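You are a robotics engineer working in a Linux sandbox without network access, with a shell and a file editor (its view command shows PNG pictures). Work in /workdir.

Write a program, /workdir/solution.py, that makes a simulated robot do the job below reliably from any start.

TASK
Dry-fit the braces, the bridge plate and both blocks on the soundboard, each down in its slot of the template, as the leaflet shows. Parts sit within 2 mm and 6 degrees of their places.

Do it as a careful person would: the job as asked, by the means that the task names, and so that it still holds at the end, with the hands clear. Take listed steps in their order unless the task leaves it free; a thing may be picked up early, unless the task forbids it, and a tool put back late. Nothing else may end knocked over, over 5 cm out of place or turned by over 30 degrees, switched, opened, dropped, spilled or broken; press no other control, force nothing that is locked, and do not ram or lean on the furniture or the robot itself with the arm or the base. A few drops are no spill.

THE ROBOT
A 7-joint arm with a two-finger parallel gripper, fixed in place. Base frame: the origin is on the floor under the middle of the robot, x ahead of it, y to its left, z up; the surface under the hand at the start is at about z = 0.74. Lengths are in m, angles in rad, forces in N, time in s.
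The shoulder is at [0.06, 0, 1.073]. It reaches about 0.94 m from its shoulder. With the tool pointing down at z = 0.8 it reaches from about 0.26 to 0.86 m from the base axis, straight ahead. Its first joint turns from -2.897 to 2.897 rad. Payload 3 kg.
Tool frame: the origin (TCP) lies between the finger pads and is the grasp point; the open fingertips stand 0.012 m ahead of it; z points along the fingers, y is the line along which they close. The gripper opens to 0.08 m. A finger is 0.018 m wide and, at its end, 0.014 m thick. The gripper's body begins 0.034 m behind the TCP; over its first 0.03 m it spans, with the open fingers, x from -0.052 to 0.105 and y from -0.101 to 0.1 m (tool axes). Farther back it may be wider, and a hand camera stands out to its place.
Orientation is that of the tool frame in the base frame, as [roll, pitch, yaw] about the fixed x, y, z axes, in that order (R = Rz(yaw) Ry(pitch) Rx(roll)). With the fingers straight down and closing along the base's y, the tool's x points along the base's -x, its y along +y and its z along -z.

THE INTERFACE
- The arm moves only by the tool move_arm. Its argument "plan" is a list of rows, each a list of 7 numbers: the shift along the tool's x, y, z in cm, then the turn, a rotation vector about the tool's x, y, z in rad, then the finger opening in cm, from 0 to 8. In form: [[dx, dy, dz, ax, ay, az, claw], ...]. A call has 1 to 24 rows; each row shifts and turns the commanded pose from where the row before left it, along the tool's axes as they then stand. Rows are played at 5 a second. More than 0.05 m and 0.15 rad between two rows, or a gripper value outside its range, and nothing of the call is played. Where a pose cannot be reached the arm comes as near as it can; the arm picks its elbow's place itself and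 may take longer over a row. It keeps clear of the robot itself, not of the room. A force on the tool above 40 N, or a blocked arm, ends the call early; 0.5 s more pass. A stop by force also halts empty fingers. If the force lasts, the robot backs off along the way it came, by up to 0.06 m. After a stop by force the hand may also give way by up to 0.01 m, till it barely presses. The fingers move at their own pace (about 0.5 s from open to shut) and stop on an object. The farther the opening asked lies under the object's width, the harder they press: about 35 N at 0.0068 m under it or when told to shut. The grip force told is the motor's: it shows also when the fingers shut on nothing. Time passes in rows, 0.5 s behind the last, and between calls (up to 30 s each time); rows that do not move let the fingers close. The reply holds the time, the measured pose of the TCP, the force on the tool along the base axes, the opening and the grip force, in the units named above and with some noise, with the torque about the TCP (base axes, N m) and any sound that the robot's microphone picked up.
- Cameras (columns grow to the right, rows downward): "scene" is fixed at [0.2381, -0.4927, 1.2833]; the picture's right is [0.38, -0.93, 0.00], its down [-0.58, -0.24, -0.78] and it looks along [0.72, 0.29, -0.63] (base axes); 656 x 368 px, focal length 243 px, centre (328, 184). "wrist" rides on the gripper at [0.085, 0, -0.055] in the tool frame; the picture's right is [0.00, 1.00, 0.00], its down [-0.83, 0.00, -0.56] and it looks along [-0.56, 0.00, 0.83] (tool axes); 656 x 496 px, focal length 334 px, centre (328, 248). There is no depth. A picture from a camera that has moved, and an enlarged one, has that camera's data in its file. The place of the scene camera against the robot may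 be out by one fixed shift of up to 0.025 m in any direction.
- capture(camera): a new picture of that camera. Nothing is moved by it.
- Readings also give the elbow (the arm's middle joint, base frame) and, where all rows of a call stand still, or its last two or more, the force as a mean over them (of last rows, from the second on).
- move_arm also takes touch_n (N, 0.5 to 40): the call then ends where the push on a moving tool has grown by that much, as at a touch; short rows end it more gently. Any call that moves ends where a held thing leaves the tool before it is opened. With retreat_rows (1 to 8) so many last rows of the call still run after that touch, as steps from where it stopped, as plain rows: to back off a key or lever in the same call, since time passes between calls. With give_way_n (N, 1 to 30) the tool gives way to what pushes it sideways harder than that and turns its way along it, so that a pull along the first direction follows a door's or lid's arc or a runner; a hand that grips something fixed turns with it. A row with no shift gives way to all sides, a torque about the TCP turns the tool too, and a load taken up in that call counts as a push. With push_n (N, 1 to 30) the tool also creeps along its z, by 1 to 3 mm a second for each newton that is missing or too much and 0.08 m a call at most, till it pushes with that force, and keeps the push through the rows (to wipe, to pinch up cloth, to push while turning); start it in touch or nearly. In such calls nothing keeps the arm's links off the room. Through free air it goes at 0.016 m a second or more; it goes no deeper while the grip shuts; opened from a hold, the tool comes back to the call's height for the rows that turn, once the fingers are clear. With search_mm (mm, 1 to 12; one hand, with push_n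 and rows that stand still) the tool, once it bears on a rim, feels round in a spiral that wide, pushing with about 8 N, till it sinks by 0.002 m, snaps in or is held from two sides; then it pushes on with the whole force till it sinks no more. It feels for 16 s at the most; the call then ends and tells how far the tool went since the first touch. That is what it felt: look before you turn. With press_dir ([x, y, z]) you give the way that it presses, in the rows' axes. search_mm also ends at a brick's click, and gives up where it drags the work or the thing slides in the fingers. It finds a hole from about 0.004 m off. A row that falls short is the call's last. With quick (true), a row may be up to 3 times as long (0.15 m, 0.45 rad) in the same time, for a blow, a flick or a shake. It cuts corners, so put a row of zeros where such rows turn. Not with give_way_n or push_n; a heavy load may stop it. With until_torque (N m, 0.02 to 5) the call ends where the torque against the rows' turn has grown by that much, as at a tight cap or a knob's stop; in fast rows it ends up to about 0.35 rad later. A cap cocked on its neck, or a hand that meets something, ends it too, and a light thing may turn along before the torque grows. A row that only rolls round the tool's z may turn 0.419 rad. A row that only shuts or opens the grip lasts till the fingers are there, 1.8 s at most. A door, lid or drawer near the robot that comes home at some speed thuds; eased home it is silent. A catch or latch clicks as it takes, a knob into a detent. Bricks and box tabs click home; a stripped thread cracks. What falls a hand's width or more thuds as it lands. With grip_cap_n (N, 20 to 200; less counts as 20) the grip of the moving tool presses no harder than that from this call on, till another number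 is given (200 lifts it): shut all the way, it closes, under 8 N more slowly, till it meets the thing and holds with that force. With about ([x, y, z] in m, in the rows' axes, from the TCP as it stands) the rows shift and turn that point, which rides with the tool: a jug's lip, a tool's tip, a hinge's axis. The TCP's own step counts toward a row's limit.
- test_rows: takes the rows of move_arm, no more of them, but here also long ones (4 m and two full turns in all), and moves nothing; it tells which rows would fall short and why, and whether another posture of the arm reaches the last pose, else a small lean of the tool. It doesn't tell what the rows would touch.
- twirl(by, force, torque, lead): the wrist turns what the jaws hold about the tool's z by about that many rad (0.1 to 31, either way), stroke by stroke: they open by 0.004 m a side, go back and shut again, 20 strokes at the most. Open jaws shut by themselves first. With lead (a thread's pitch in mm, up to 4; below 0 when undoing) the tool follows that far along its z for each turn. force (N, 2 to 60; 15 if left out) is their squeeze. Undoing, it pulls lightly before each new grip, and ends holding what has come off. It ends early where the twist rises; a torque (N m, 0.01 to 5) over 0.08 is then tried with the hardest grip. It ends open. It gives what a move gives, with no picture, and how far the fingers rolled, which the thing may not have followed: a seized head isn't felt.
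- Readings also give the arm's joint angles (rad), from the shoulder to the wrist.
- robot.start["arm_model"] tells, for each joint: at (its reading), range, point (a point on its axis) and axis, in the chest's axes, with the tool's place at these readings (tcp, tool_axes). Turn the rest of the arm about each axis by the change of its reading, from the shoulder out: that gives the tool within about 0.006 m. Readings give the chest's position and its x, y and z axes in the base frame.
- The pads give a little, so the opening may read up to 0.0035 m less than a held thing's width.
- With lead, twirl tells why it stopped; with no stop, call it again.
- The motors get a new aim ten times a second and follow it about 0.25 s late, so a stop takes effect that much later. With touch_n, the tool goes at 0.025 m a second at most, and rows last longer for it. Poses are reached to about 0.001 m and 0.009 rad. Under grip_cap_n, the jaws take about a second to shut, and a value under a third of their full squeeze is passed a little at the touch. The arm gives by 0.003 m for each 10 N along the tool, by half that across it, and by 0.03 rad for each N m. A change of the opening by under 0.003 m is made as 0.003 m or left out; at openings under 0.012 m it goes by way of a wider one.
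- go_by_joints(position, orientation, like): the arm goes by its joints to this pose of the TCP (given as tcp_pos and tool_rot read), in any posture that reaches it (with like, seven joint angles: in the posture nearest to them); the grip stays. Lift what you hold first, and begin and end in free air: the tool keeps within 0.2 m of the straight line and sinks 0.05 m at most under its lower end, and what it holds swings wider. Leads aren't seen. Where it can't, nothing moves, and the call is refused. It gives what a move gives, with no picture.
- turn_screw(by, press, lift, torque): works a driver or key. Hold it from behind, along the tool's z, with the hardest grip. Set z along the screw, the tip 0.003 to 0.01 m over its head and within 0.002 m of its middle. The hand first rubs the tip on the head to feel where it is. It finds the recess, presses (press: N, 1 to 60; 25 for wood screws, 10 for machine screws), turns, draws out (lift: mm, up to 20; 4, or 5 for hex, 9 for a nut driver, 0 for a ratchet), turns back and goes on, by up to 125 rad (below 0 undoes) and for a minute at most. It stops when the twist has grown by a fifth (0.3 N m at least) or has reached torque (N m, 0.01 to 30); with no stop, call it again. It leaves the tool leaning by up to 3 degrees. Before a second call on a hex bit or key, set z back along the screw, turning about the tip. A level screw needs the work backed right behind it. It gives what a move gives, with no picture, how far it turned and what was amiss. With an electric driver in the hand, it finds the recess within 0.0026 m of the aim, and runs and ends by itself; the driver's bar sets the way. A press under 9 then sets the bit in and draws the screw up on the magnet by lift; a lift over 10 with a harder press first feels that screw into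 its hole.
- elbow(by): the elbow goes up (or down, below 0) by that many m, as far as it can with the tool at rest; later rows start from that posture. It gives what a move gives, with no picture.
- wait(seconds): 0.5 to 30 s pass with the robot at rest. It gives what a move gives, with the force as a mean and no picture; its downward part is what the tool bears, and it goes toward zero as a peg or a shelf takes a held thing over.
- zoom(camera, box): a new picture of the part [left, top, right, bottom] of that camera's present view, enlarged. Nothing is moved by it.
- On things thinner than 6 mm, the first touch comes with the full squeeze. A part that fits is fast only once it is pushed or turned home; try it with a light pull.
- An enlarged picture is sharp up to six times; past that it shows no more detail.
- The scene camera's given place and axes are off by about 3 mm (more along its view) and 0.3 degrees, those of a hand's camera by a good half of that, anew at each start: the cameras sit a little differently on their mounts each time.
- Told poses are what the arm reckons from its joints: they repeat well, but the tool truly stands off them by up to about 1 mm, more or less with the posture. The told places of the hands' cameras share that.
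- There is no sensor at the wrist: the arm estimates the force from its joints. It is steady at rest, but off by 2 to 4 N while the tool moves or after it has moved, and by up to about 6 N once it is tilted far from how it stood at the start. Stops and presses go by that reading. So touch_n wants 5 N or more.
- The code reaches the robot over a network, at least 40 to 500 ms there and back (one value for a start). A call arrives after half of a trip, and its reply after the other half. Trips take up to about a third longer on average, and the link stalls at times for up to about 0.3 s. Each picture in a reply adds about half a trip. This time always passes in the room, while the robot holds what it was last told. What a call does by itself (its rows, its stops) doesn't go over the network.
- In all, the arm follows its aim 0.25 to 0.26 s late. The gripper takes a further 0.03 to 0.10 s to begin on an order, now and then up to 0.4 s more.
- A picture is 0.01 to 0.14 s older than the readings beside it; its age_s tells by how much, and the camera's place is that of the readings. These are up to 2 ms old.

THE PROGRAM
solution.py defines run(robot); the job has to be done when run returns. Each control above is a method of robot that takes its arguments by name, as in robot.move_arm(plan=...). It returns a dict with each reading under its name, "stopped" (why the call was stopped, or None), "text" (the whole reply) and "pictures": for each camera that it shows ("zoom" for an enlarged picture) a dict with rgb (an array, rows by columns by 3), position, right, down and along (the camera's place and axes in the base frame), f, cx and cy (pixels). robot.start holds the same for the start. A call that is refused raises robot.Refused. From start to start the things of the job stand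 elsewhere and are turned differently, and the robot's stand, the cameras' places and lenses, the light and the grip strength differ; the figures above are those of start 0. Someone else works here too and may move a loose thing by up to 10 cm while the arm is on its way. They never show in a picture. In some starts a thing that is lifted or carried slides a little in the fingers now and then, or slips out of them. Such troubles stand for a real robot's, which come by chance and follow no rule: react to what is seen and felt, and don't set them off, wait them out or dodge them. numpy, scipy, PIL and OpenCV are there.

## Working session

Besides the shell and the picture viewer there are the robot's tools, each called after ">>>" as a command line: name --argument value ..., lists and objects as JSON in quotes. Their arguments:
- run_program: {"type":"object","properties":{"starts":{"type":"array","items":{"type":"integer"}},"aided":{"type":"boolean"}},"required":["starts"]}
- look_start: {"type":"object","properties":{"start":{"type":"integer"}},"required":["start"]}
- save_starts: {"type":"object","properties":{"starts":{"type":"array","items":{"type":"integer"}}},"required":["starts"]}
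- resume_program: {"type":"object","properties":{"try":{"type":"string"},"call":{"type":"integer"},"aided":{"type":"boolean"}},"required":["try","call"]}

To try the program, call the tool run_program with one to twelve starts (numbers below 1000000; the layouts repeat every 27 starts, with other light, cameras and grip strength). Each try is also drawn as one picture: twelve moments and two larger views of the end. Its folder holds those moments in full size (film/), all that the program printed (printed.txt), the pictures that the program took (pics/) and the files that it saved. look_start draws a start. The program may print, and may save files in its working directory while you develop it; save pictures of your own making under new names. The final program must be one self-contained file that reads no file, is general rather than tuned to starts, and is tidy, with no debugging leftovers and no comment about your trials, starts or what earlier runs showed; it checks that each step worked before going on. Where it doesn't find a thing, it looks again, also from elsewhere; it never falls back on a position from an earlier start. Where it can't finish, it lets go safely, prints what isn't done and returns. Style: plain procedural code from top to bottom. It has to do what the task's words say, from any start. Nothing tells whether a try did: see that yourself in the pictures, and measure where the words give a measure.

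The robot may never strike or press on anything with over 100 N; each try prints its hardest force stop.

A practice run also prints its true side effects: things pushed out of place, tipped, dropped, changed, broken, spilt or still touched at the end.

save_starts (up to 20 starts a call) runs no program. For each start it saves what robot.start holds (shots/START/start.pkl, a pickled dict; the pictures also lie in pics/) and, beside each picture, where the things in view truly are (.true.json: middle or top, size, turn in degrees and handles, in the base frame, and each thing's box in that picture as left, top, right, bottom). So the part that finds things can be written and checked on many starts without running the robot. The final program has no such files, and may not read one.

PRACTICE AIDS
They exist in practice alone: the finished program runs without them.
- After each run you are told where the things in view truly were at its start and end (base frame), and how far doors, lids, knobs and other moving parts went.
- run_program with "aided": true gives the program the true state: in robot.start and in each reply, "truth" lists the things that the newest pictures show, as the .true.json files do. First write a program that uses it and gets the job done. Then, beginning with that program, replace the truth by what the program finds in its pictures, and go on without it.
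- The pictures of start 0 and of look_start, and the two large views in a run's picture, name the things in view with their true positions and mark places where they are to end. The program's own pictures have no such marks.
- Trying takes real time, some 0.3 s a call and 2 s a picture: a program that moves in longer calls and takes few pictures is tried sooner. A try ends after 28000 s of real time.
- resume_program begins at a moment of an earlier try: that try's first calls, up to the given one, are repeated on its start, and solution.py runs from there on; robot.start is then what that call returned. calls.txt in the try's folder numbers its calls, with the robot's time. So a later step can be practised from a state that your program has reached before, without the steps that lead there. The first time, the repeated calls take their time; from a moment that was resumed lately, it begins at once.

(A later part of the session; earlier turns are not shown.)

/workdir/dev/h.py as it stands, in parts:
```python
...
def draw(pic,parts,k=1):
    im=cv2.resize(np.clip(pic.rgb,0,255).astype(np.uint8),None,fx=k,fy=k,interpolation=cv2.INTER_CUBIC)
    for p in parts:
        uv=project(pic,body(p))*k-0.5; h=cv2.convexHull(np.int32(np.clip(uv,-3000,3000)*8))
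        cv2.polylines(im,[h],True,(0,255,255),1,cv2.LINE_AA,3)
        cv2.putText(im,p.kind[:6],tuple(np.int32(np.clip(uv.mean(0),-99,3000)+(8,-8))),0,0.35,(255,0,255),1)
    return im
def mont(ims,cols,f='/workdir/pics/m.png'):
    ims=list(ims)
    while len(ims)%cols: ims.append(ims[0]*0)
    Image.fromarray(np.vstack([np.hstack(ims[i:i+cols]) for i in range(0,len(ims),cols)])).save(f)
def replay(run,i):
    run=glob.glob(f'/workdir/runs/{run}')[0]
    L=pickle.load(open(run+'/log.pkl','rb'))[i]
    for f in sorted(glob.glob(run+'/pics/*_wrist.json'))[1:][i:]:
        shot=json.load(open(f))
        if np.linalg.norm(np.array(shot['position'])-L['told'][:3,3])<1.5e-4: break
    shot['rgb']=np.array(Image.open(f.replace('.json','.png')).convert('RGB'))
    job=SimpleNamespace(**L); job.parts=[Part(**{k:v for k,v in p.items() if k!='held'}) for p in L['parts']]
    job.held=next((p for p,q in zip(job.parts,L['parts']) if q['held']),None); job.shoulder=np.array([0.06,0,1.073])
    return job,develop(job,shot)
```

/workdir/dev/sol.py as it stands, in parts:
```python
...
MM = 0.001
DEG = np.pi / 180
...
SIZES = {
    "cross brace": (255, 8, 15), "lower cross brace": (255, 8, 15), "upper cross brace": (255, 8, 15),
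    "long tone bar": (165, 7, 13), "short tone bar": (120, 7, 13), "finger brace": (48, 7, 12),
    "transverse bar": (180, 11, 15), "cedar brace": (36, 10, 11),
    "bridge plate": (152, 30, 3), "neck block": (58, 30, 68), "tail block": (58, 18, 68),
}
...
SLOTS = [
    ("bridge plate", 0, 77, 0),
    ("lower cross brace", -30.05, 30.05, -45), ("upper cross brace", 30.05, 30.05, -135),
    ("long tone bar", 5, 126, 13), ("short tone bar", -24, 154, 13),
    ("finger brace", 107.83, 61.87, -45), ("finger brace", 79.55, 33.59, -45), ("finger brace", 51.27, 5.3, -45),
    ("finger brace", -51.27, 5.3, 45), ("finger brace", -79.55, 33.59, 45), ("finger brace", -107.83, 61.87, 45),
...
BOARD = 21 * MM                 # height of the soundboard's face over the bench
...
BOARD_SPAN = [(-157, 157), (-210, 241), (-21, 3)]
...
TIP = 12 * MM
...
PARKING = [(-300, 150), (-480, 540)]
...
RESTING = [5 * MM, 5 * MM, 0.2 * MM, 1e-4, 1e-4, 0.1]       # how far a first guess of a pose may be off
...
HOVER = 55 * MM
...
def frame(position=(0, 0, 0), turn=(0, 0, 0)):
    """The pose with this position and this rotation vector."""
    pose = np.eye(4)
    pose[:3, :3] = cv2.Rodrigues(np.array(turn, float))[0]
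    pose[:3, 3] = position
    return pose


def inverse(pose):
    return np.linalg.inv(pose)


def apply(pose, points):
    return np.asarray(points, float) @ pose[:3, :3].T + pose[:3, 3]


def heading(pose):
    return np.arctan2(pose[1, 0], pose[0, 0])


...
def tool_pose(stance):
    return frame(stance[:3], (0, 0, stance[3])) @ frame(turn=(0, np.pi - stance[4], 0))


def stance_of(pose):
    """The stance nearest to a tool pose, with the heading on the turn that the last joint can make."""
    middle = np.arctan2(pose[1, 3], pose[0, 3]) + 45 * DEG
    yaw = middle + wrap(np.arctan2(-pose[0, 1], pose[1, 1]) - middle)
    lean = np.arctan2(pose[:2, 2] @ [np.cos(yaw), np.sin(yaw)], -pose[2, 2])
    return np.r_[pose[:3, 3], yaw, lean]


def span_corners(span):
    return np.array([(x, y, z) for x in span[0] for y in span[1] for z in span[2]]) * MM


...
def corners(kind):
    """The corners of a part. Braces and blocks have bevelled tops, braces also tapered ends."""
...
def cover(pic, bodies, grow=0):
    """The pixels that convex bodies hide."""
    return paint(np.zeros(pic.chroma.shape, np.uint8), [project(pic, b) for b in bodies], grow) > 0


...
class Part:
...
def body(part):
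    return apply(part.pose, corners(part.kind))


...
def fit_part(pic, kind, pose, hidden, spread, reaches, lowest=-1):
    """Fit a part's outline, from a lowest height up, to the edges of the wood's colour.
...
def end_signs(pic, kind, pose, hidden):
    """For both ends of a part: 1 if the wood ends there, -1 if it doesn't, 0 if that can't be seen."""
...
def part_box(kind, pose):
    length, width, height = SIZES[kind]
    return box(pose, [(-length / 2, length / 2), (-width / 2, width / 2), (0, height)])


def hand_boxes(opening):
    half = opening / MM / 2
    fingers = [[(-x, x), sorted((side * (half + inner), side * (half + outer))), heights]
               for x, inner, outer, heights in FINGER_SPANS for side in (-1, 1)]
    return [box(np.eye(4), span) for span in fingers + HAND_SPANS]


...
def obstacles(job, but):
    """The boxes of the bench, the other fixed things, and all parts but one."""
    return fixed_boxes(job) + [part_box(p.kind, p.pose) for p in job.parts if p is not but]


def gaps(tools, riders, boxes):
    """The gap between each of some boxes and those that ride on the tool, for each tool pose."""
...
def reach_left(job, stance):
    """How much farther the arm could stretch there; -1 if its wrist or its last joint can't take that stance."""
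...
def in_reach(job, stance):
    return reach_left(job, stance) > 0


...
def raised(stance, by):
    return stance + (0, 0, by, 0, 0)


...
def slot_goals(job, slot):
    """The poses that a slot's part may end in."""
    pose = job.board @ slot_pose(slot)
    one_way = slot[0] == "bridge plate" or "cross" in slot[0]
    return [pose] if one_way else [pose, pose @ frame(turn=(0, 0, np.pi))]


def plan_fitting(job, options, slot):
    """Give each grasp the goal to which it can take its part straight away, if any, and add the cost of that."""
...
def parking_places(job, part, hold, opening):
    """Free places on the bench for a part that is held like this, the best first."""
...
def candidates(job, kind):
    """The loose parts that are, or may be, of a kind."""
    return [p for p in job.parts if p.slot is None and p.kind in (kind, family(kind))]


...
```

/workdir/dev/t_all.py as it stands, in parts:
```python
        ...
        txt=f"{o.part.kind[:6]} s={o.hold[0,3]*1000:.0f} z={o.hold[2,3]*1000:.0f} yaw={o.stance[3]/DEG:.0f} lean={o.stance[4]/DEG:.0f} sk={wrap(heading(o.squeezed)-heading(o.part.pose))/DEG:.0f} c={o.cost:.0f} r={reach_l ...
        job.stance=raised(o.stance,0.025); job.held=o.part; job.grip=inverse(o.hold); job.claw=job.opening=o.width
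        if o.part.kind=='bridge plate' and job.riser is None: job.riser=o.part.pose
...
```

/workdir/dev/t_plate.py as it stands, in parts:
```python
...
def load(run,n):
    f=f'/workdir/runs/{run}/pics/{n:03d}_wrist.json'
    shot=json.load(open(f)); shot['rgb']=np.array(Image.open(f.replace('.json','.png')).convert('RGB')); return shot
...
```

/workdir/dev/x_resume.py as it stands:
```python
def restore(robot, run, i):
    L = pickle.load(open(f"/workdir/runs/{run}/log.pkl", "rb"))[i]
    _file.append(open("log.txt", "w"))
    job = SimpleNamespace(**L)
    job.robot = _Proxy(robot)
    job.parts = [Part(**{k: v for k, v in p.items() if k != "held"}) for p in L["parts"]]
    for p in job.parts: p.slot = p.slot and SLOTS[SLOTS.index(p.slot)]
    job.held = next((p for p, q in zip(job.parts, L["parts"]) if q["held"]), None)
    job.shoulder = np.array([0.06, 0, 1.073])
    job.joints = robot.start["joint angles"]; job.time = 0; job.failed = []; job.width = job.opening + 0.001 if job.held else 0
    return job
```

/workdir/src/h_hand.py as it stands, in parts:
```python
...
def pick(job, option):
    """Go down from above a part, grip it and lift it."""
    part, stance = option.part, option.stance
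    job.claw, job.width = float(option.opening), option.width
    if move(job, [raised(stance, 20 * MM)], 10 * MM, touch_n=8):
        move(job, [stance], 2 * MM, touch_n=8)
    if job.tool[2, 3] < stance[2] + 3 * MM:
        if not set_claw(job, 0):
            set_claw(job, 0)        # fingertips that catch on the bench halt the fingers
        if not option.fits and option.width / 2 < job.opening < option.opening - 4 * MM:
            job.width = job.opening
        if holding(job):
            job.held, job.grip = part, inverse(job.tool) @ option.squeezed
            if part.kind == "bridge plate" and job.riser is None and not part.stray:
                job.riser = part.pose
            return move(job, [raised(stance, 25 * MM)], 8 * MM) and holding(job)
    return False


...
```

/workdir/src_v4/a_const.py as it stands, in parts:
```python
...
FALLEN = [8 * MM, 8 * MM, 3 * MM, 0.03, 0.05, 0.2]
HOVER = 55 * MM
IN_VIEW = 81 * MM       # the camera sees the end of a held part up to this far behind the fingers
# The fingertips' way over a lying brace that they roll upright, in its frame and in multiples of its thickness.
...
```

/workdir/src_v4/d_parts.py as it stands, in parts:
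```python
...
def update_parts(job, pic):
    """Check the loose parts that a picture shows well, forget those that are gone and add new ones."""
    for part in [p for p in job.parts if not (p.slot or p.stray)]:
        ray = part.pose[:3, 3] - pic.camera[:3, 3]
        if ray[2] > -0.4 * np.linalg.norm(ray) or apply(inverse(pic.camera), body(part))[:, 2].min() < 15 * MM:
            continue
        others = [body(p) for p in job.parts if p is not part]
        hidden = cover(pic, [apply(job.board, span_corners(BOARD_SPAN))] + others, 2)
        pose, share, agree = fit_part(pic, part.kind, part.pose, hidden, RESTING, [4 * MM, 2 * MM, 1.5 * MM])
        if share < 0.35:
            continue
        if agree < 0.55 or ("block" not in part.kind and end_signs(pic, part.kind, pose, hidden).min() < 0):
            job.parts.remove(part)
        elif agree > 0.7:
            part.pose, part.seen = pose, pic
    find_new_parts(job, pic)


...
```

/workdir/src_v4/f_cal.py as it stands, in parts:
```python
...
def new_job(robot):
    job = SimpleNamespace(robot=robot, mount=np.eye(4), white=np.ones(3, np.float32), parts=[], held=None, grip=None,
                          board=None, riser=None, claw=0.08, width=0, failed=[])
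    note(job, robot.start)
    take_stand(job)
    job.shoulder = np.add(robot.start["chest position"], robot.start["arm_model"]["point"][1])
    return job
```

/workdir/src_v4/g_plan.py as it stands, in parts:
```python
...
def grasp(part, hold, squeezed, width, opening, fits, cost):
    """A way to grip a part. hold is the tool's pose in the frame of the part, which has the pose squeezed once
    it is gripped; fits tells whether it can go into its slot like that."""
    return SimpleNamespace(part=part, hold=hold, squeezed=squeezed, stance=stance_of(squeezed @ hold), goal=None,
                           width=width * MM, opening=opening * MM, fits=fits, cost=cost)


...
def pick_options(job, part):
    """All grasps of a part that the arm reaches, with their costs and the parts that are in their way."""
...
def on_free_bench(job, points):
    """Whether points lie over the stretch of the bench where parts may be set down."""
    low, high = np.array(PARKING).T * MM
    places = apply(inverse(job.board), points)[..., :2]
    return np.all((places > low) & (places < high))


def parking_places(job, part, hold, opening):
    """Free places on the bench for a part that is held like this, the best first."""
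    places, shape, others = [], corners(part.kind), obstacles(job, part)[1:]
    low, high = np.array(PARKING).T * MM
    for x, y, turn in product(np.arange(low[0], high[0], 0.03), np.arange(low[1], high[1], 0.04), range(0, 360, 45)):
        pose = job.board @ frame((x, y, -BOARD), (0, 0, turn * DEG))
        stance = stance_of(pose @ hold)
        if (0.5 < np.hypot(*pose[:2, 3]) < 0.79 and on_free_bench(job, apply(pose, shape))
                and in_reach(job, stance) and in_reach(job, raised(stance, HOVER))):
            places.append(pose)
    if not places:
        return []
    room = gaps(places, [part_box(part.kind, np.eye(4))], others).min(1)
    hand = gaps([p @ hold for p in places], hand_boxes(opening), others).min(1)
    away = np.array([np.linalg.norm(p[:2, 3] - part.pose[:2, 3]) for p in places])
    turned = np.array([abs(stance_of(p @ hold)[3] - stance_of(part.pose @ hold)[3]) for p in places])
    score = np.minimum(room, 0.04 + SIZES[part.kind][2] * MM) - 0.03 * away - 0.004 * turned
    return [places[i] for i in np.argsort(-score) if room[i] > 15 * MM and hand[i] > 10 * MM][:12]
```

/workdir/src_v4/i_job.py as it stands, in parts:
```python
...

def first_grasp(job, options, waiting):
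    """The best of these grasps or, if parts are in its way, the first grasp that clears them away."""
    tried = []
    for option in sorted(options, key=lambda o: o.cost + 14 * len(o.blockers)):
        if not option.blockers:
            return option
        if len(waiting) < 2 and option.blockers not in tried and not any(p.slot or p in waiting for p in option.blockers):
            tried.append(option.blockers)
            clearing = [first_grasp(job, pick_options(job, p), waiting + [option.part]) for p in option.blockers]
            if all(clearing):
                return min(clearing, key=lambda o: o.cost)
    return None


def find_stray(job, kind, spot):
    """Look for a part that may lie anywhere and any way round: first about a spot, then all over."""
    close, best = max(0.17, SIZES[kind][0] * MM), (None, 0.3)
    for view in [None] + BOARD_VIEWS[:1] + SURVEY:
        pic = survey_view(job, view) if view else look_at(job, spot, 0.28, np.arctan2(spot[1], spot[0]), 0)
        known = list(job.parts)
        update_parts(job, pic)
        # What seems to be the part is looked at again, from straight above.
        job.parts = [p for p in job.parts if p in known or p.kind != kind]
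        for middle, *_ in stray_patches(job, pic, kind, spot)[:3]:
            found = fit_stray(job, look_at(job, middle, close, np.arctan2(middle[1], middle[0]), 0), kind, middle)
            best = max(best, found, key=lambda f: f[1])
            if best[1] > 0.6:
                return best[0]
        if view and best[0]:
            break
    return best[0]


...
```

```bash
cd /workdir; grep -n -B8 -m1 "TROUBLE" runs/051_start37/log.txt | cut -c1-250; grep -n -B8 -m1 "TROUBLE" runs/047_start10/log.txt | cut -c1-250;  grep -n -B6 -m1 "TROUBLE" runs/051_start33/log.txt | cut -c1-250; grep -n -B6 -m1 "TROUBLE" runs/051_start38/log.txt | cut -c1-250; grep -n -B7 -m1 "TROUBLE" runs/051_start40/log.txt | cut -c1-250; grep -n -A8 "plan bridge plate \[-47.7" runs/051_start27/log.txt | cut -c1-250
```

```text
20-    #18 t=53.6 move 3  -> [ 735.6 -447.8  820.4] op=37.7 g=0 F=[-1. -0.  1.] q=[-0.7  1.1  0.1  1.  -0.1  0.9 -0. ] e=[ 32 -18 113]  
21-  pic 5
22-    #20 t=61.1 move 4 {'touch_n': 8} -> [ 733.8 -448.   784.5] op=37.7 g=0 F=[-0. -0.  1.] q=[-0.7  1.2  0.1  0.9 -0.1  0.9 -0. ] e=[ 32 -18 111]  
23-    #21 t=63.7 move 10 {'touch_n': 8} -> [ 733.4 -448.2  764.7] op=37.7 g=0 F=[-0. -0.  1.] q=[-0.6  1.2  0.1  0.9 -0.1  0.9 -0. ] e=[ 32 -18 109]  
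24-    #22 t=64.6 move 1  -> [ 733.3 -448.2  764.7] op=28.9 g=37 F=[-0.  0.  1.] q=[-0.6  1.2  0.1  0.9 -0.1  0.9 -0. ] e=[ 32 -18 109]  
25-    #23 t=66.2 move 4  -> [ 733.5 -448.1  789.1] op=28.9 g=37 F=[-1. -0.  1.] q=[-0.6  1.2  0.1  0.9 -0.1  0.9 -0. ] e=[ 32 -18 111]  
26-    #24 t=68.4 move 21  -> [ 668.6 -278.9  792.9] op=0.0 g=29 F=[-1. -1.  0.] q=[-0.5  0.7  0.1  1.8 -0.1  0.5  0.2] e=[ 29 -12 125] STOP stopped in row 7: the held thing left the tool; the commanded pose is now t 
27-STOP<7: the held thing left the tool; the commande>
28:TROUBLE 0.00
20-    #18 t=53.7 move 3  -> [ 737.4 -451.7  822.1] op=38.4 g=0 F=[ 0.  1. -1.] q=[-0.4  1.2 -0.3  0.9  0.4  1.  -0.2] e=[ 34 -15 112]  
21-  pic 5
22-    #20 t=59.0 move 4 {'touch_n': 8} -> [ 737.8 -450.4  785.4] op=38.4 g=0 F=[0. 1. 0.] q=[-0.4  1.3 -0.3  0.9  0.4  0.9 -0.2] e=[ 34 -15 109]  
23-    #21 t=61.9 move 10 {'touch_n': 8} -> [ 737.7 -450.4  765.3] op=38.4 g=0 F=[1. 1. 0.] q=[-0.4  1.3 -0.3  0.8  0.4  0.9 -0.2] e=[ 34 -15 108]  
24-    #22 t=63.3 move 1  -> [ 737.7 -450.3  765.3] op=28.9 g=28 F=[1. 1. 0.] q=[-0.4  1.3 -0.3  0.8  0.4  0.9 -0.2] e=[ 34 -15 108]  
25-    #23 t=65.0 move 4  -> [ 737.6 -450.5  790.4] op=28.9 g=28 F=[ 1. -2. -1.] q=[-0.4  1.2 -0.3  0.9  0.4  0.9 -0.2] e=[ 34 -15 109]  
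26-    #24 t=67.2 move 20  -> [ 686.9 -324.2  792.2] op=0.0 g=20 F=[-0.  1. -1.] q=[-0.2  0.8 -0.3  1.6  0.4  0.6 -0.2] e=[ 34  -7 122] STOP stopped in row 6: the held thing left the tool; the commanded pose is now t 
27-STOP<6: the held thing left the tool; the commande>
28:TROUBLE 0.00
277-plan finger brace [-17.1 0.0 17.9 | 0.0 172.0 0.0] 7.60 True
278-    #194 t=535.5 move 24  -> [ 530.6 -273.6  854.6] op=15.2 g=0 F=[-1.  0.  0.] q=[-1.   0.4  0.5  2.1 -0.2  0.7 -2.5] e=[ 19 -14 133]  
279-    #195 t=537.6 move 7  -> [ 523.  -324.   812.9] op=15.2 g=0 F=[-1. -0.  1.] q=[-1.1  0.6  0.5  2.  -0.4  0.8 -3.1] e=[ 20 -18 129]  
280-  pic 37
281-    #197 t=542.5 move 4 {'touch_n': 8} -> [ 519.2 -323.5  777.9] op=15.2 g=0 F=[1. 1. 1.] q=[-1.   0.6  0.4  2.  -0.5  0.7 -3.1] e=[ 21 -19 128]  
282-    #198 t=544.6 move 10 {'touch_n': 8} -> [ 520.1 -324.1  769.1] op=15.2 g=0 F=[0. 0. 1.] q=[-1.   0.7  0.4  2.  -0.5  0.7 -3. ] e=[ 21 -20 127] STOP stopped in row 7: the force on the tool changed by as much as was asked; th 
283:TROUBLE 15.20
92-    #67 t=180.1 go_b 0 {'position': [0.56, 0.0, 1.02], 'orientation': [3.141592653589793, 0, 3.141592653589793], 'like': [0, 0.3, 0, 1.8, 0, 1.0, -0.8]} -> [ 5.6000e+02 -2.0000e-01  1.0198e+03] op=79.9 g=0 F=[ 1.  0. -0.] q=[-0.6 -0.1  0.6  2.3  0
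93-    #68 t=184.6 move 18  -> [755.  315.5 812. ] op=14.9 g=0 F=[0. 0. 0.] q=[ 0.1  1.1  0.5  1.1 -0.6  1.   0.7] e=[ 36   7 115]  
94-  pic 15
95-    #70 t=188.9 move 4 {'touch_n': 8} -> [755.6 314.6 777.2] op=14.9 g=0 F=[ 0.  0. -0.] q=[ 0.1  1.2  0.5  1.1 -0.6  1.   0.7] e=[ 37   7 113]  
96-    #71 t=191.7 move 10 {'touch_n': 8} -> [755.4 314.7 756.5] op=14.9 g=0 F=[ 2.  1. -0.] q=[ 0.1  1.2  0.5  1.1 -0.6  1.   0.7] e=[ 37   7 111]  
97-    #72 t=192.7 move 1  -> [755.3 314.7 756.5] op=0.0 g=26 F=[2. 1. 0.] q=[ 0.1  1.2  0.5  1.1 -0.6  1.   0.7] e=[ 37   7 111]  
98:TROUBLE 0.00
418-slot ('cedar brace', -57, -153, 0)
419-plan cedar brace [17.9 0.0 16.9 | -0.0 -148.0 -0.0] 21.37 False
420-    #285 t=779.1 move 12  -> [ 723.3 -542.   811.7] op=25.4 g=0 F=[ 0. -1.  0.] q=[-0.7  1.2  0.   1.1 -0.1  0.3 -3. ] e=[ 30 -20 112]  
421-  pic 59
422-    #287 t=782.8 move 4 {'touch_n': 8} -> [ 722.  -538.8  776.7] op=25.4 g=0 F=[-0. -0.  2.] q=[-0.7  1.2  0.   1.  -0.1  0.3 -3. ] e=[ 30 -20 109]  
423-    #288 t=785.5 move 10 {'touch_n': 8} -> [ 721.3 -538.8  756.6] op=25.4 g=0 F=[ 2. -0.  2.] q=[-0.7  1.3  0.   1.  -0.1  0.3 -3. ] e=[ 31 -21 107]  
424-    #289 t=786.8 move 1  -> [ 721.3 -538.8  756.6] op=0.0 g=22 F=[ 1. -0.  2.] q=[-0.7  1.3  0.   1.  -0.1  0.3 -3. ] e=[ 31 -21 107]  
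425:TROUBLE 0.00
31:plan bridge plate [-47.7 0.0 6.0 | 169.1 -0.0 61.6] 34.21 False
32-    #23 t=65.9 move 3  -> [ 703.  -454.4  929.8] op=80.0 g=0 F=[ 0. -1. -0.] q=[-0.3  1.1 -0.6  0.9  0.6  1.3 -0.2] e=[ 33 -14 116]  
33-  pic 8
34-  pic 9
35-  stray bridge plate 0 [103.6 -416.1 -20.9 | -0.0 -0.0 14.0] 1.00 0.81
36-  stray bridge plate 0 [101.5 -412.3 -13.4 | -1.1 -3.1 15.4] 1.00 0.99
37-  stray bridge plate 0.01 [99.2 -410.0 -8.0 | 0.0 -0.0 14.1] 1.00 0.99
38-  stray bridge plate 0.01 [99.1 -409.9 -7.8 | 0.3 0.1 14.1] 1.00 0.99
39-found bridge plate [99.2 -410.0 -8.0 | 0.0 -0.0 14.1] False
```

```bash
cd /workdir/dev; cat > a.py <<'E'
from h import *
ims=[]
for run,i in (('051_start31',6),('051_start27',5),('051_start40',5),('051_start37',5),('051_start33',37),('051_start40',59)):
    job,pic=replay(run,i)
    ims.append(draw(pic,job.parts))
    for p in job.parts:
        if p.kind=='bridge plate' and not p.slot:
            others = [body(q) for q in job.parts if q is not p]
            hidden = cover(pic, [apply(job.board, span_corners(BOARD_SPAN))] + others, 2)
            pose, share, agree = fit_part(pic, p.kind, p.pose, hidden, RESTING, [4 * MM, 2 * MM, 1.5 * MM])
            print(run,share,agree,end_signs(pic,p.kind,pose,hidden),apply(inverse(pic.camera), body(p))[:, 2].min())
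mont(ims,3)
E
python3 a.py
```

```text
051_start31 1.0 0.948905109489051 [1 1] 0.09944975890225728
051_start27 1.0 0.9710144927536232 [1 1] 0.1014465743688821
051_start40 1.0 0.9784172661870504 [1 1] 0.09372100142137005
051_start37 1.0 0.9795918367346939 [1 1] 0.11549128402108562
```

View /workdir/pics/m.png

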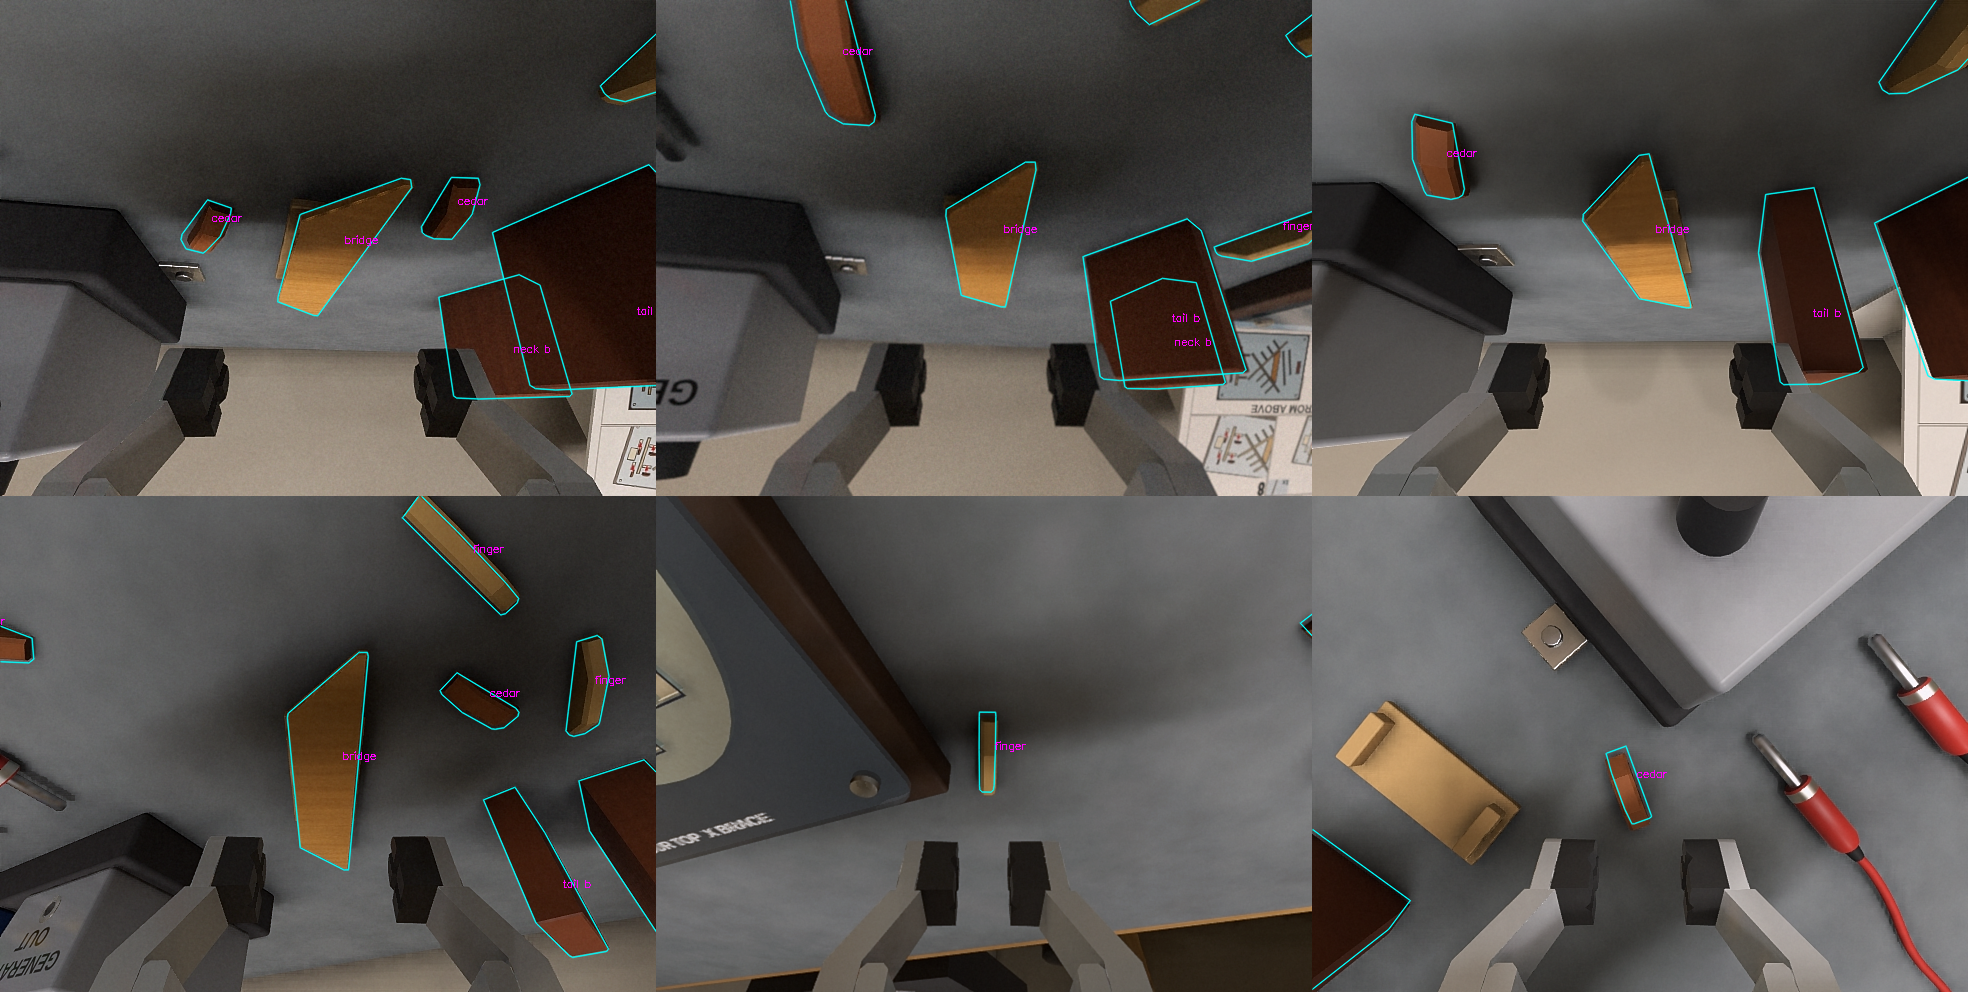

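```bash
cd /workdir; python3 - <<'E'
p='src/d_parts.py'; s=open(p).read()
s=s.replace("""        if ray[2] > -0.4 * np.linalg.norm(ray) or apply""","""        if ray @ ray > -SEEN_WELL * ray[2] or apply""")
open(p,'w').write(s)
p='src/a_const.py'; s=open(p).read()
s=s.replace("HOVER = 55 * MM\n","SEEN_WELL = 0.8         # a part is measured only within a ball of this size that hangs under the camera\nHOVER = 55 * MM\n")
open(p,'w').write(s)
p='src/g_plan.py'; s=open(p).read()
s=s.replace("""    it is gripped; fits tells whether it can go into its slot like that.\"\"\"
    return SimpleNamespace(part=part, hold=hold, squeezed=squeezed, stance=stance_of(squeezed @ hold), goal=None,
                           width=width * MM, opening=opening * MM, fits=fits, cost=cost)""",
"""    it is gripped; fits tells whether it can go into its slot like that; serves lists the grasps it makes room for.\"\"\"
    return SimpleNamespace(part=part, hold=hold, squeezed=squeezed, stance=stance_of(squeezed @ hold), goal=None,
                           width=width * MM, opening=opening * MM, fits=fits, cost=cost, serves=[])""")
s=s.replace("""    places, shape, others = [], corners(part.kind), obstacles(job, part)[1:]
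    low, high""","""    places, shape, others = [], corners(part.kind), obstacles(job, part)[1:]
    others += [(tool_pose(o.stance) @ pose, half) for o in job.waiting for pose, half in hand_boxes(o.opening)]
    low, high""")
open(p,'w').write(s)
p='src/h_hand.py'; s=open(p).read()
s=s.replace("    job.claw, job.width = float(option.opening), option.width\n","    job.claw, job.width, job.waiting = float(option.opening), option.width, option.serves\n")
open(p,'w').write(s)
p='src/f_cal.py'; s=open(p).read()
s=s.replace("claw=0.08, width=0, failed=[])","claw=0.08, width=0, waiting=[], failed=[])")
open(p,'w').write(s)
p='src/i_job.py'; s=open(p).read()
old=s[s.index('def first_grasp('):s.index('def find_stray(')]
new='''def first_grasp(job, options, serves):
    """The best of these grasps or, if parts are in its way, the first grasp that clears them away."""
    tried, waiting = [], [o.part for o in serves]
    for option in sorted(options, key=lambda o: o.cost + 14 * len(o.blockers)):
        if not option.blockers:
            option.serves = serves
            return option
        if len(serves) < 2 and option.blockers not in tried and not any(p.slot or p in waiting for p in option.blockers):
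            tried.append(option.blockers)
            clearing = [first_grasp(job, pick_options(job, p), serves + [option]) for p in option.blockers]
            if all(clearing):
                return min(clearing, key=lambda o: o.cost)
    return None


'''
s=s.replace(old,new); open(p,'w').write(s)
E
python3 dev/build.py dev/x_debug.py; cd dev; sed -i 's/job.failed = \[\];/job.failed = []; job.waiting = [];/' x_resume.py; sed -i 's/job.shoulder=np.array(\[0.06,0,1.073\])$/job.shoulder=np.array([0.06,0,1.073]); job.failed=[]; job.waiting=[]/' h.py; sed -i 's/job.held=o.part; /job.held=o.part; job.waiting=o.serves; /' t_all.py; python3 mklay.py; (python3 t_all.py 1 24 6 15 > o1.txt &  python3 t_all.py 2 24 17 22 > o2.txt; wait); cat o1.txt o2.txt
```

```text
1441 lines
{15: 16, 17: 17, 22: 16}
24 93 s: cedar  s=-0 z=17 yaw=151 lean=-0 sk=0 c=0 r=31 park | bridge s=-54 z=6 yaw=4 lean=30 sk=-24 c=44 r=4 park | upper  s=-0 z=17 yaw=2 lean=0 sk=0 c=12 r=66 park | finger s=0 z=17 yaw=148 lean=-0 sk=0 c=12 r=201 park | finger s=-15 z=17 yaw=132 lean=0 sk=-40 c=11 r=123 fit | neck b s=25 z=55 yaw=-11 lean=30 sk=0 c=17 r=34 park | tail b s=-25 z=55 yaw=7 lean=30 sk=-20 c=23 r=6 park
6 61 s: bridge s=-53 z=6 yaw=4 lean=24 sk=0 c=33 r=20 park
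15 70 s: - | upper  s=-0 z=17 yaw=1 lean=0 sk=0 c=12 r=92 park | upper  s=-0 z=17 yaw=90 lean=0 sk=0 c=12 r=330 park | upper  s=-0 z=17 yaw=90 lean=0 sk=0 c=12 r=330 park | upper  s=-0 z=17 yaw=90 lean=0 sk=0 c=12 r=330 park | upper  s=-0 z=17 yaw=90 lean=0 sk=0 c=12 r=330 park | upper  s=-0 z=17 yaw=90 lean=0 sk=0 c=12 r=330 park | upper  s=-0 z=17 yaw=90 lean=0 sk=0 c=12 r=330 park | LOOP | neck b s=-21 z=53 yaw=12 lean=8 sk=-20 c=11 r=0 fit | -
24 75 s: cedar  s=-0 z=17 yaw=150 lean=-0 sk=0 c=0 r=31 park | bridge s=-54 z=6 yaw=5 lean=30 sk=-24 c=46 r=2 park | upper  s=-0 z=17 yaw=2 lean=0 sk=0 c=12 r=67 park | neck b s=25 z=55 yaw=169 lean=-32 sk=0 c=17 r=37 park | tail b s=-25 z=55 yaw=7 lean=30 sk=-20 c=23 r=6 park
17 52 s: - | finger s=-14 z=18 yaw=22 lean=8 sk=20 c=11 r=20 fit | cedar  s=-13 z=18 yaw=-43 lean=8 sk=-20 c=13 r=1 fit | neck b s=-21 z=53 yaw=5 lean=8 sk=20 c=11 r=0 fit
22 52 s: - | neck b s=-16 z=55 yaw=25 lean=30 sk=0 c=16 r=13 park | -
```

```bash
cd /workdir/dev; cat > a.py <<'E'
from h import *
L=pickle.load(open('layouts.pkl','rb'))
board,P=L[15]
job=SimpleNamespace(board=board,parts=[Part(n,p) for n,p in P],held=None,riser=None,shoulder=np.array([0.06,0,1.073]),failed=[],waiting=[])
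for p in job.parts:
    if 'cross' in p.kind: print(p.kind,p.pose[:3,3]*1000,heading(p.pose)/DEG)
lo=candidates(job,'lower cross brace')[0]; lo.pose=slot_goals(job,SLOTS[1])[0]; lo.slot=SLOTS[1]
up=candidates(job,'upper cross brace')[0]
for k in range(2):
    O=pick_options(job,up); c0=[o.cost for o in O]; plan_fitting(job,O,SLOTS[2])
    for o,c in sorted(zip(O,c0),key=lambda t:t[0].cost+100*(t[0].goal is None))[:4]: print('  ',o.hold[:3,3]*1000,o.stance[3:]/DEG,'%.1f %.1f'%(c,o.cost),o.goal is not None,[b.kind for b in o.blockers])
    o=first_grasp(job,O,[]); up.pose=parking_places(job,up,o.hold,0.016)[0]; print(up.pose[:3,3]*1000,heading(up.pose)/DEG)
for yaw in (0,180):
  for s in (50,64,80):
    for lean in (-8,0,8):
        hold = tool_pose(np.r_[s * MM, 0, 5 * MM, yaw * DEG, lean*DEG]) @ frame((0, 0, -TIP))
        st=stance_of(up.pose@hold); print(yaw,s,lean,st[3]/DEG,reach_left(job,st),reach_left(job,raised(st,HOVER)))
E
python3 a.py
```

```text
lower cross brace [669. 190. 740.] -4.0
upper cross brace [718. 243. 740.] 0.0
   [-0.   0.  16.8] [-0.  0.] 0.0 12.0 False []
   [ 0.  -0.  16.8] [180.   0.] 0.0 12.0 False []
   [-8.   0.  16.8] [0. 0.] 0.1 12.1 False []
   [-8.  -0.  16.8] [180.   0.] 0.1 12.1 False []
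[425.5 275.  740. ] 90.12602946385765
   [-0.   0.  16.8] [90.1  0. ] 0.0 12.0 False []
   [-8.   0.  16.8] [90.1  0. ] 0.1 12.1 False []
   [ 8.   0.  16.8] [90.1  0. ] 0.1 12.1 False []
   [-16.    0.   16.8] [90.1  0. ] 0.3 12.3 False []
[425.5 275.  740. ] 90.12602946385765
0 50 -8 90.12602946385763 0.2805555025578939 0.2901577586540783
0 50 0 90.12602946385765 0.29941494510284644 0.3103446678296823
0 50 8 90.12602946385765 0.3152706638758262 0.3280024150782749
0 64 -8 90.12602946385765 0.27101057710156584 0.280381448807255
0 64 0 90.12602946385763 0.2903449544231333 0.3010351370781685
0 64 8 90.12602946385765 0.30669364157498574 0.3191809536858979
0 80 -8 90.12602946385763 0.259861141831039 0.26897627056828355
0 80 0 90.12602946385763 0.2797116215960899 0.29013417132757596
0 80 8 90.12602946385765 0.29659806868219407 0.308808005601858
180 50 -8 -89.87397053614237 -1 -1
180 50 0 -89.87397053614235 -1 -1
180 50 8 -89.87397053614237 -1 -1
180 64 -8 -89.87397053614235 -1 -1
180 64 0 -89.87397053614237 -1 -1
180 64 8 -89.87397053614237 -1 -1
180 80 -8 -89.87397053614237 -1 -1
180 80 0 -89.87397053614237 -1 -1
180 80 8 -89.87397053614237 -1 -1
```

```bash
cd /workdir; python3 - <<'E'
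p='src/g_plan.py'; s=open(p).read()
old=s[s.index('def parking_places('):]
new='''def parking_places(job, part, hold, opening):
    """Free places on the bench for a part that is held like this, the best first.

    At a good place the part can be gripped anew from either end, and it is in the way of no waiting grasp.
    """
    places, shape, others = [], corners(part.kind), obstacles(job, part)[1:]
    others += [(tool_pose(o.stance) @ pose, half) for o in job.waiting for pose, half in hand_boxes(o.opening)]
    low, high = np.array(PARKING).T * MM
    for x, y, turn in product(np.arange(low[0], high[0], 0.03), np.arange(low[1], high[1], 0.04), range(0, 360, 45)):
        pose = job.board @ frame((x, y, -BOARD), (0, 0, turn * DEG))
        stance = stance_of(pose @ hold)
        if (0.5 < np.hypot(*pose[:2, 3]) < 0.79 and on_free_bench(job, apply(pose, shape))
                and in_reach(job, stance) and in_reach(job, raised(stance, HOVER))):
            places.append(pose)
    if not places:
        return []
    length, _, height = np.array(SIZES[part.kind]) * MM
    room = gaps(places, [part_box(part.kind, np.eye(4))], others).min(1)
    hand = gaps([p @ hold for p in places], hand_boxes(opening), others).min(1)
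    away = np.array([np.linalg.norm(p[:2, 3] - part.pose[:2, 3]) for p in places])
    turned = np.array([abs(stance_of(p @ hold)[3] - stance_of(part.pose @ hold)[3]) for p in places])
    score = np.minimum(room, 0.04 + height) - 0.03 * away - 0.004 * turned
    for x, yaw in ((-length / 4, 0), (length / 4, np.pi)):
        tools = [p @ tool_pose((x, 0, max(height - 16 * MM, 14 * MM), yaw, 0)) for p in places]
        clear = gaps(tools, hand_boxes(opening), others).min(1) > 5 * MM
        score += 0.03 * (clear & [in_reach(job, stance_of(tool)) for tool in tools])
    return [places[i] for i in np.argsort(-score) if room[i] > 15 * MM and hand[i] > 10 * MM][:12]
'''
s=s.replace(old,new); open(p,'w').write(s)
E
python3 dev/build.py dev/x_debug.py; cd dev;  (python3 t_all.py 1 24 15 > o1.txt &  python3 t_all.py 2 4 10 > o2.txt; wait); cat o1.txt o2.txt
```

```text
1449 lines
24 153 s: cedar  s=-0 z=17 yaw=151 lean=-0 sk=0 c=0 r=31 park | bridge s=-54 z=6 yaw=4 lean=30 sk=-24 c=44 r=4 park | upper  s=-0 z=17 yaw=2 lean=0 sk=0 c=12 r=66 park | finger s=0 z=17 yaw=148 lean=-0 sk=0 c=12 r=201 park | finger s=-15 z=17 yaw=132 lean=0 sk=-40 c=11 r=123 fit | neck b s=25 z=55 yaw=-11 lean=30 sk=0 c=17 r=34 park | tail b s=-25 z=55 yaw=7 lean=30 sk=-20 c=23 r=6 park
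15 72 s: - | upper  s=-0 z=17 yaw=-0 lean=0 sk=0 c=12 r=92 park | neck b s=-6 z=55 yaw=32 lean=30 sk=0 c=15 r=14 park | -
4 113 s: tail b s=-0 z=52 yaw=-25 lean=-0 sk=0 c=0 r=33 park | bridge s=-50 z=13 yaw=-2 lean=8 sk=0 c=11 r=2 fit | cedar  s=-13 z=18 yaw=-15 lean=8 sk=-20 c=12 r=28 fit | cedar  s=-18 z=17 yaw=155 lean=-32 sk=0 c=22 r=7 park | neck b s=-13 z=54 yaw=-28 lean=16 sk=0 c=15 r=15 park
10 84 s: neck b s=-24 z=66 yaw=4 lean=24 sk=0 c=22 r=9 park | tail b s=-25 z=55 yaw=-11 lean=30 sk=-20 c=22 r=10 park
```

```bash
cd /workdir; python3 - <<'E'
p='src/g_plan.py'; s=open(p).read()
old=s[s.index('def parking_places('):]
new='''def parking_places(job, part, hold, opening):
    """Free places on the bench for a part that is held like this, the best first.

    At a good place the part can be gripped anew from either end, and it is in the way of no waiting grasp.
    """
    length, _, height = np.array(SIZES[part.kind]) * MM
    others = obstacles(job, part)[1:]
    others += [(tool_pose(o.stance) @ pose, half) for o in job.waiting for pose, half in hand_boxes(o.opening)]
    low, high = np.array(PARKING).T * MM
    places = np.array([job.board @ frame((x, y, -BOARD), (0, 0, turn * DEG)) for turn in range(0, 360, 45)
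                       for x in np.arange(low[0], high[0], 0.03) for y in np.arange(low[1], high[1], 0.04)])
    room = gaps(places, [part_box(part.kind, np.eye(4))], others).min(1)
    ends = [(-length / 2, 0, 0), (length / 2, 0, 0)]
    usable = np.array([free > 15 * MM and 0.5 < np.hypot(*p[:2, 3]) < 0.79 and on_free_bench(job, apply(p, ends))
                       and in_reach(job, stance_of(p @ hold)) for p, free in zip(places, room)])
    turned = np.array([stance_of(p @ hold)[3] for p in places]) - stance_of(part.pose @ hold)[3]
    away = np.linalg.norm(places[:, :2, 3] - part.pose[:2, 3], axis=1)
    score = np.minimum(room, 0.04 + height) - 0.03 * away - 0.004 * abs(turned) - ~usable
    best = np.argsort(-score)[:400]
    places, score, usable = places[best], score[best], usable[best]
    usable &= gaps(places @ hold, hand_boxes(opening), others).min(1) > 10 * MM
    for x, yaw in ((-length / 4, 0), (length / 4, np.pi)):
        tools = places @ tool_pose((x, 0, max(height - 16 * MM, 14 * MM), yaw, 0))
        clear = gaps(tools, hand_boxes(opening), others).min(1) > 5 * MM
        score += 0.03 * (clear & [in_reach(job, stance_of(tool)) for tool in tools])
    return [places[i] for i in np.argsort(-score) if usable[i]][:12]
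'''
s=s.replace(old,new); open(p,'w').write(s)
E
python3 dev/build.py dev/x_debug.py; cd dev;  (python3 t_all.py 1 24 15 > o1.txt &  python3 t_all.py 2 7 13 > o2.txt; wait); cat o1.txt o2.txt
```

```text
1448 lines
24 115 s: cedar  s=-0 z=17 yaw=151 lean=-0 sk=0 c=0 r=31 park | bridge s=-54 z=6 yaw=4 lean=30 sk=-24 c=44 r=4 park | upper  s=-0 z=17 yaw=2 lean=0 sk=0 c=12 r=66 park | finger s=0 z=17 yaw=148 lean=-0 sk=0 c=12 r=201 park | finger s=-15 z=17 yaw=132 lean=0 sk=-40 c=11 r=123 fit | neck b s=25 z=55 yaw=-11 lean=30 sk=0 c=17 r=34 park | tail b s=-25 z=55 yaw=7 lean=30 sk=-20 c=23 r=6 park
15 62 s: - | upper  s=-0 z=17 yaw=-0 lean=0 sk=0 c=12 r=92 park | neck b s=-6 z=55 yaw=32 lean=30 sk=0 c=15 r=14 park | -
7 98 s: neck b s=-3 z=65 yaw=-3 lean=16 sk=0 c=5 r=34 park | tail b s=-3 z=54 yaw=-11 lean=16 sk=0 c=2 r=19 park | bridge s=41 z=6 yaw=-15 lean=24 sk=0 c=32 r=12 park | cedar  s=-10 z=17 yaw=149 lean=-32 sk=-20 c=21 r=12 park
13 80 s: bridge s=-54 z=6 yaw=-2 lean=30 sk=-12 c=38 r=21 park | cedar  s=14 z=17 yaw=139 lean=-32 sk=-20 c=21 r=14 park
```

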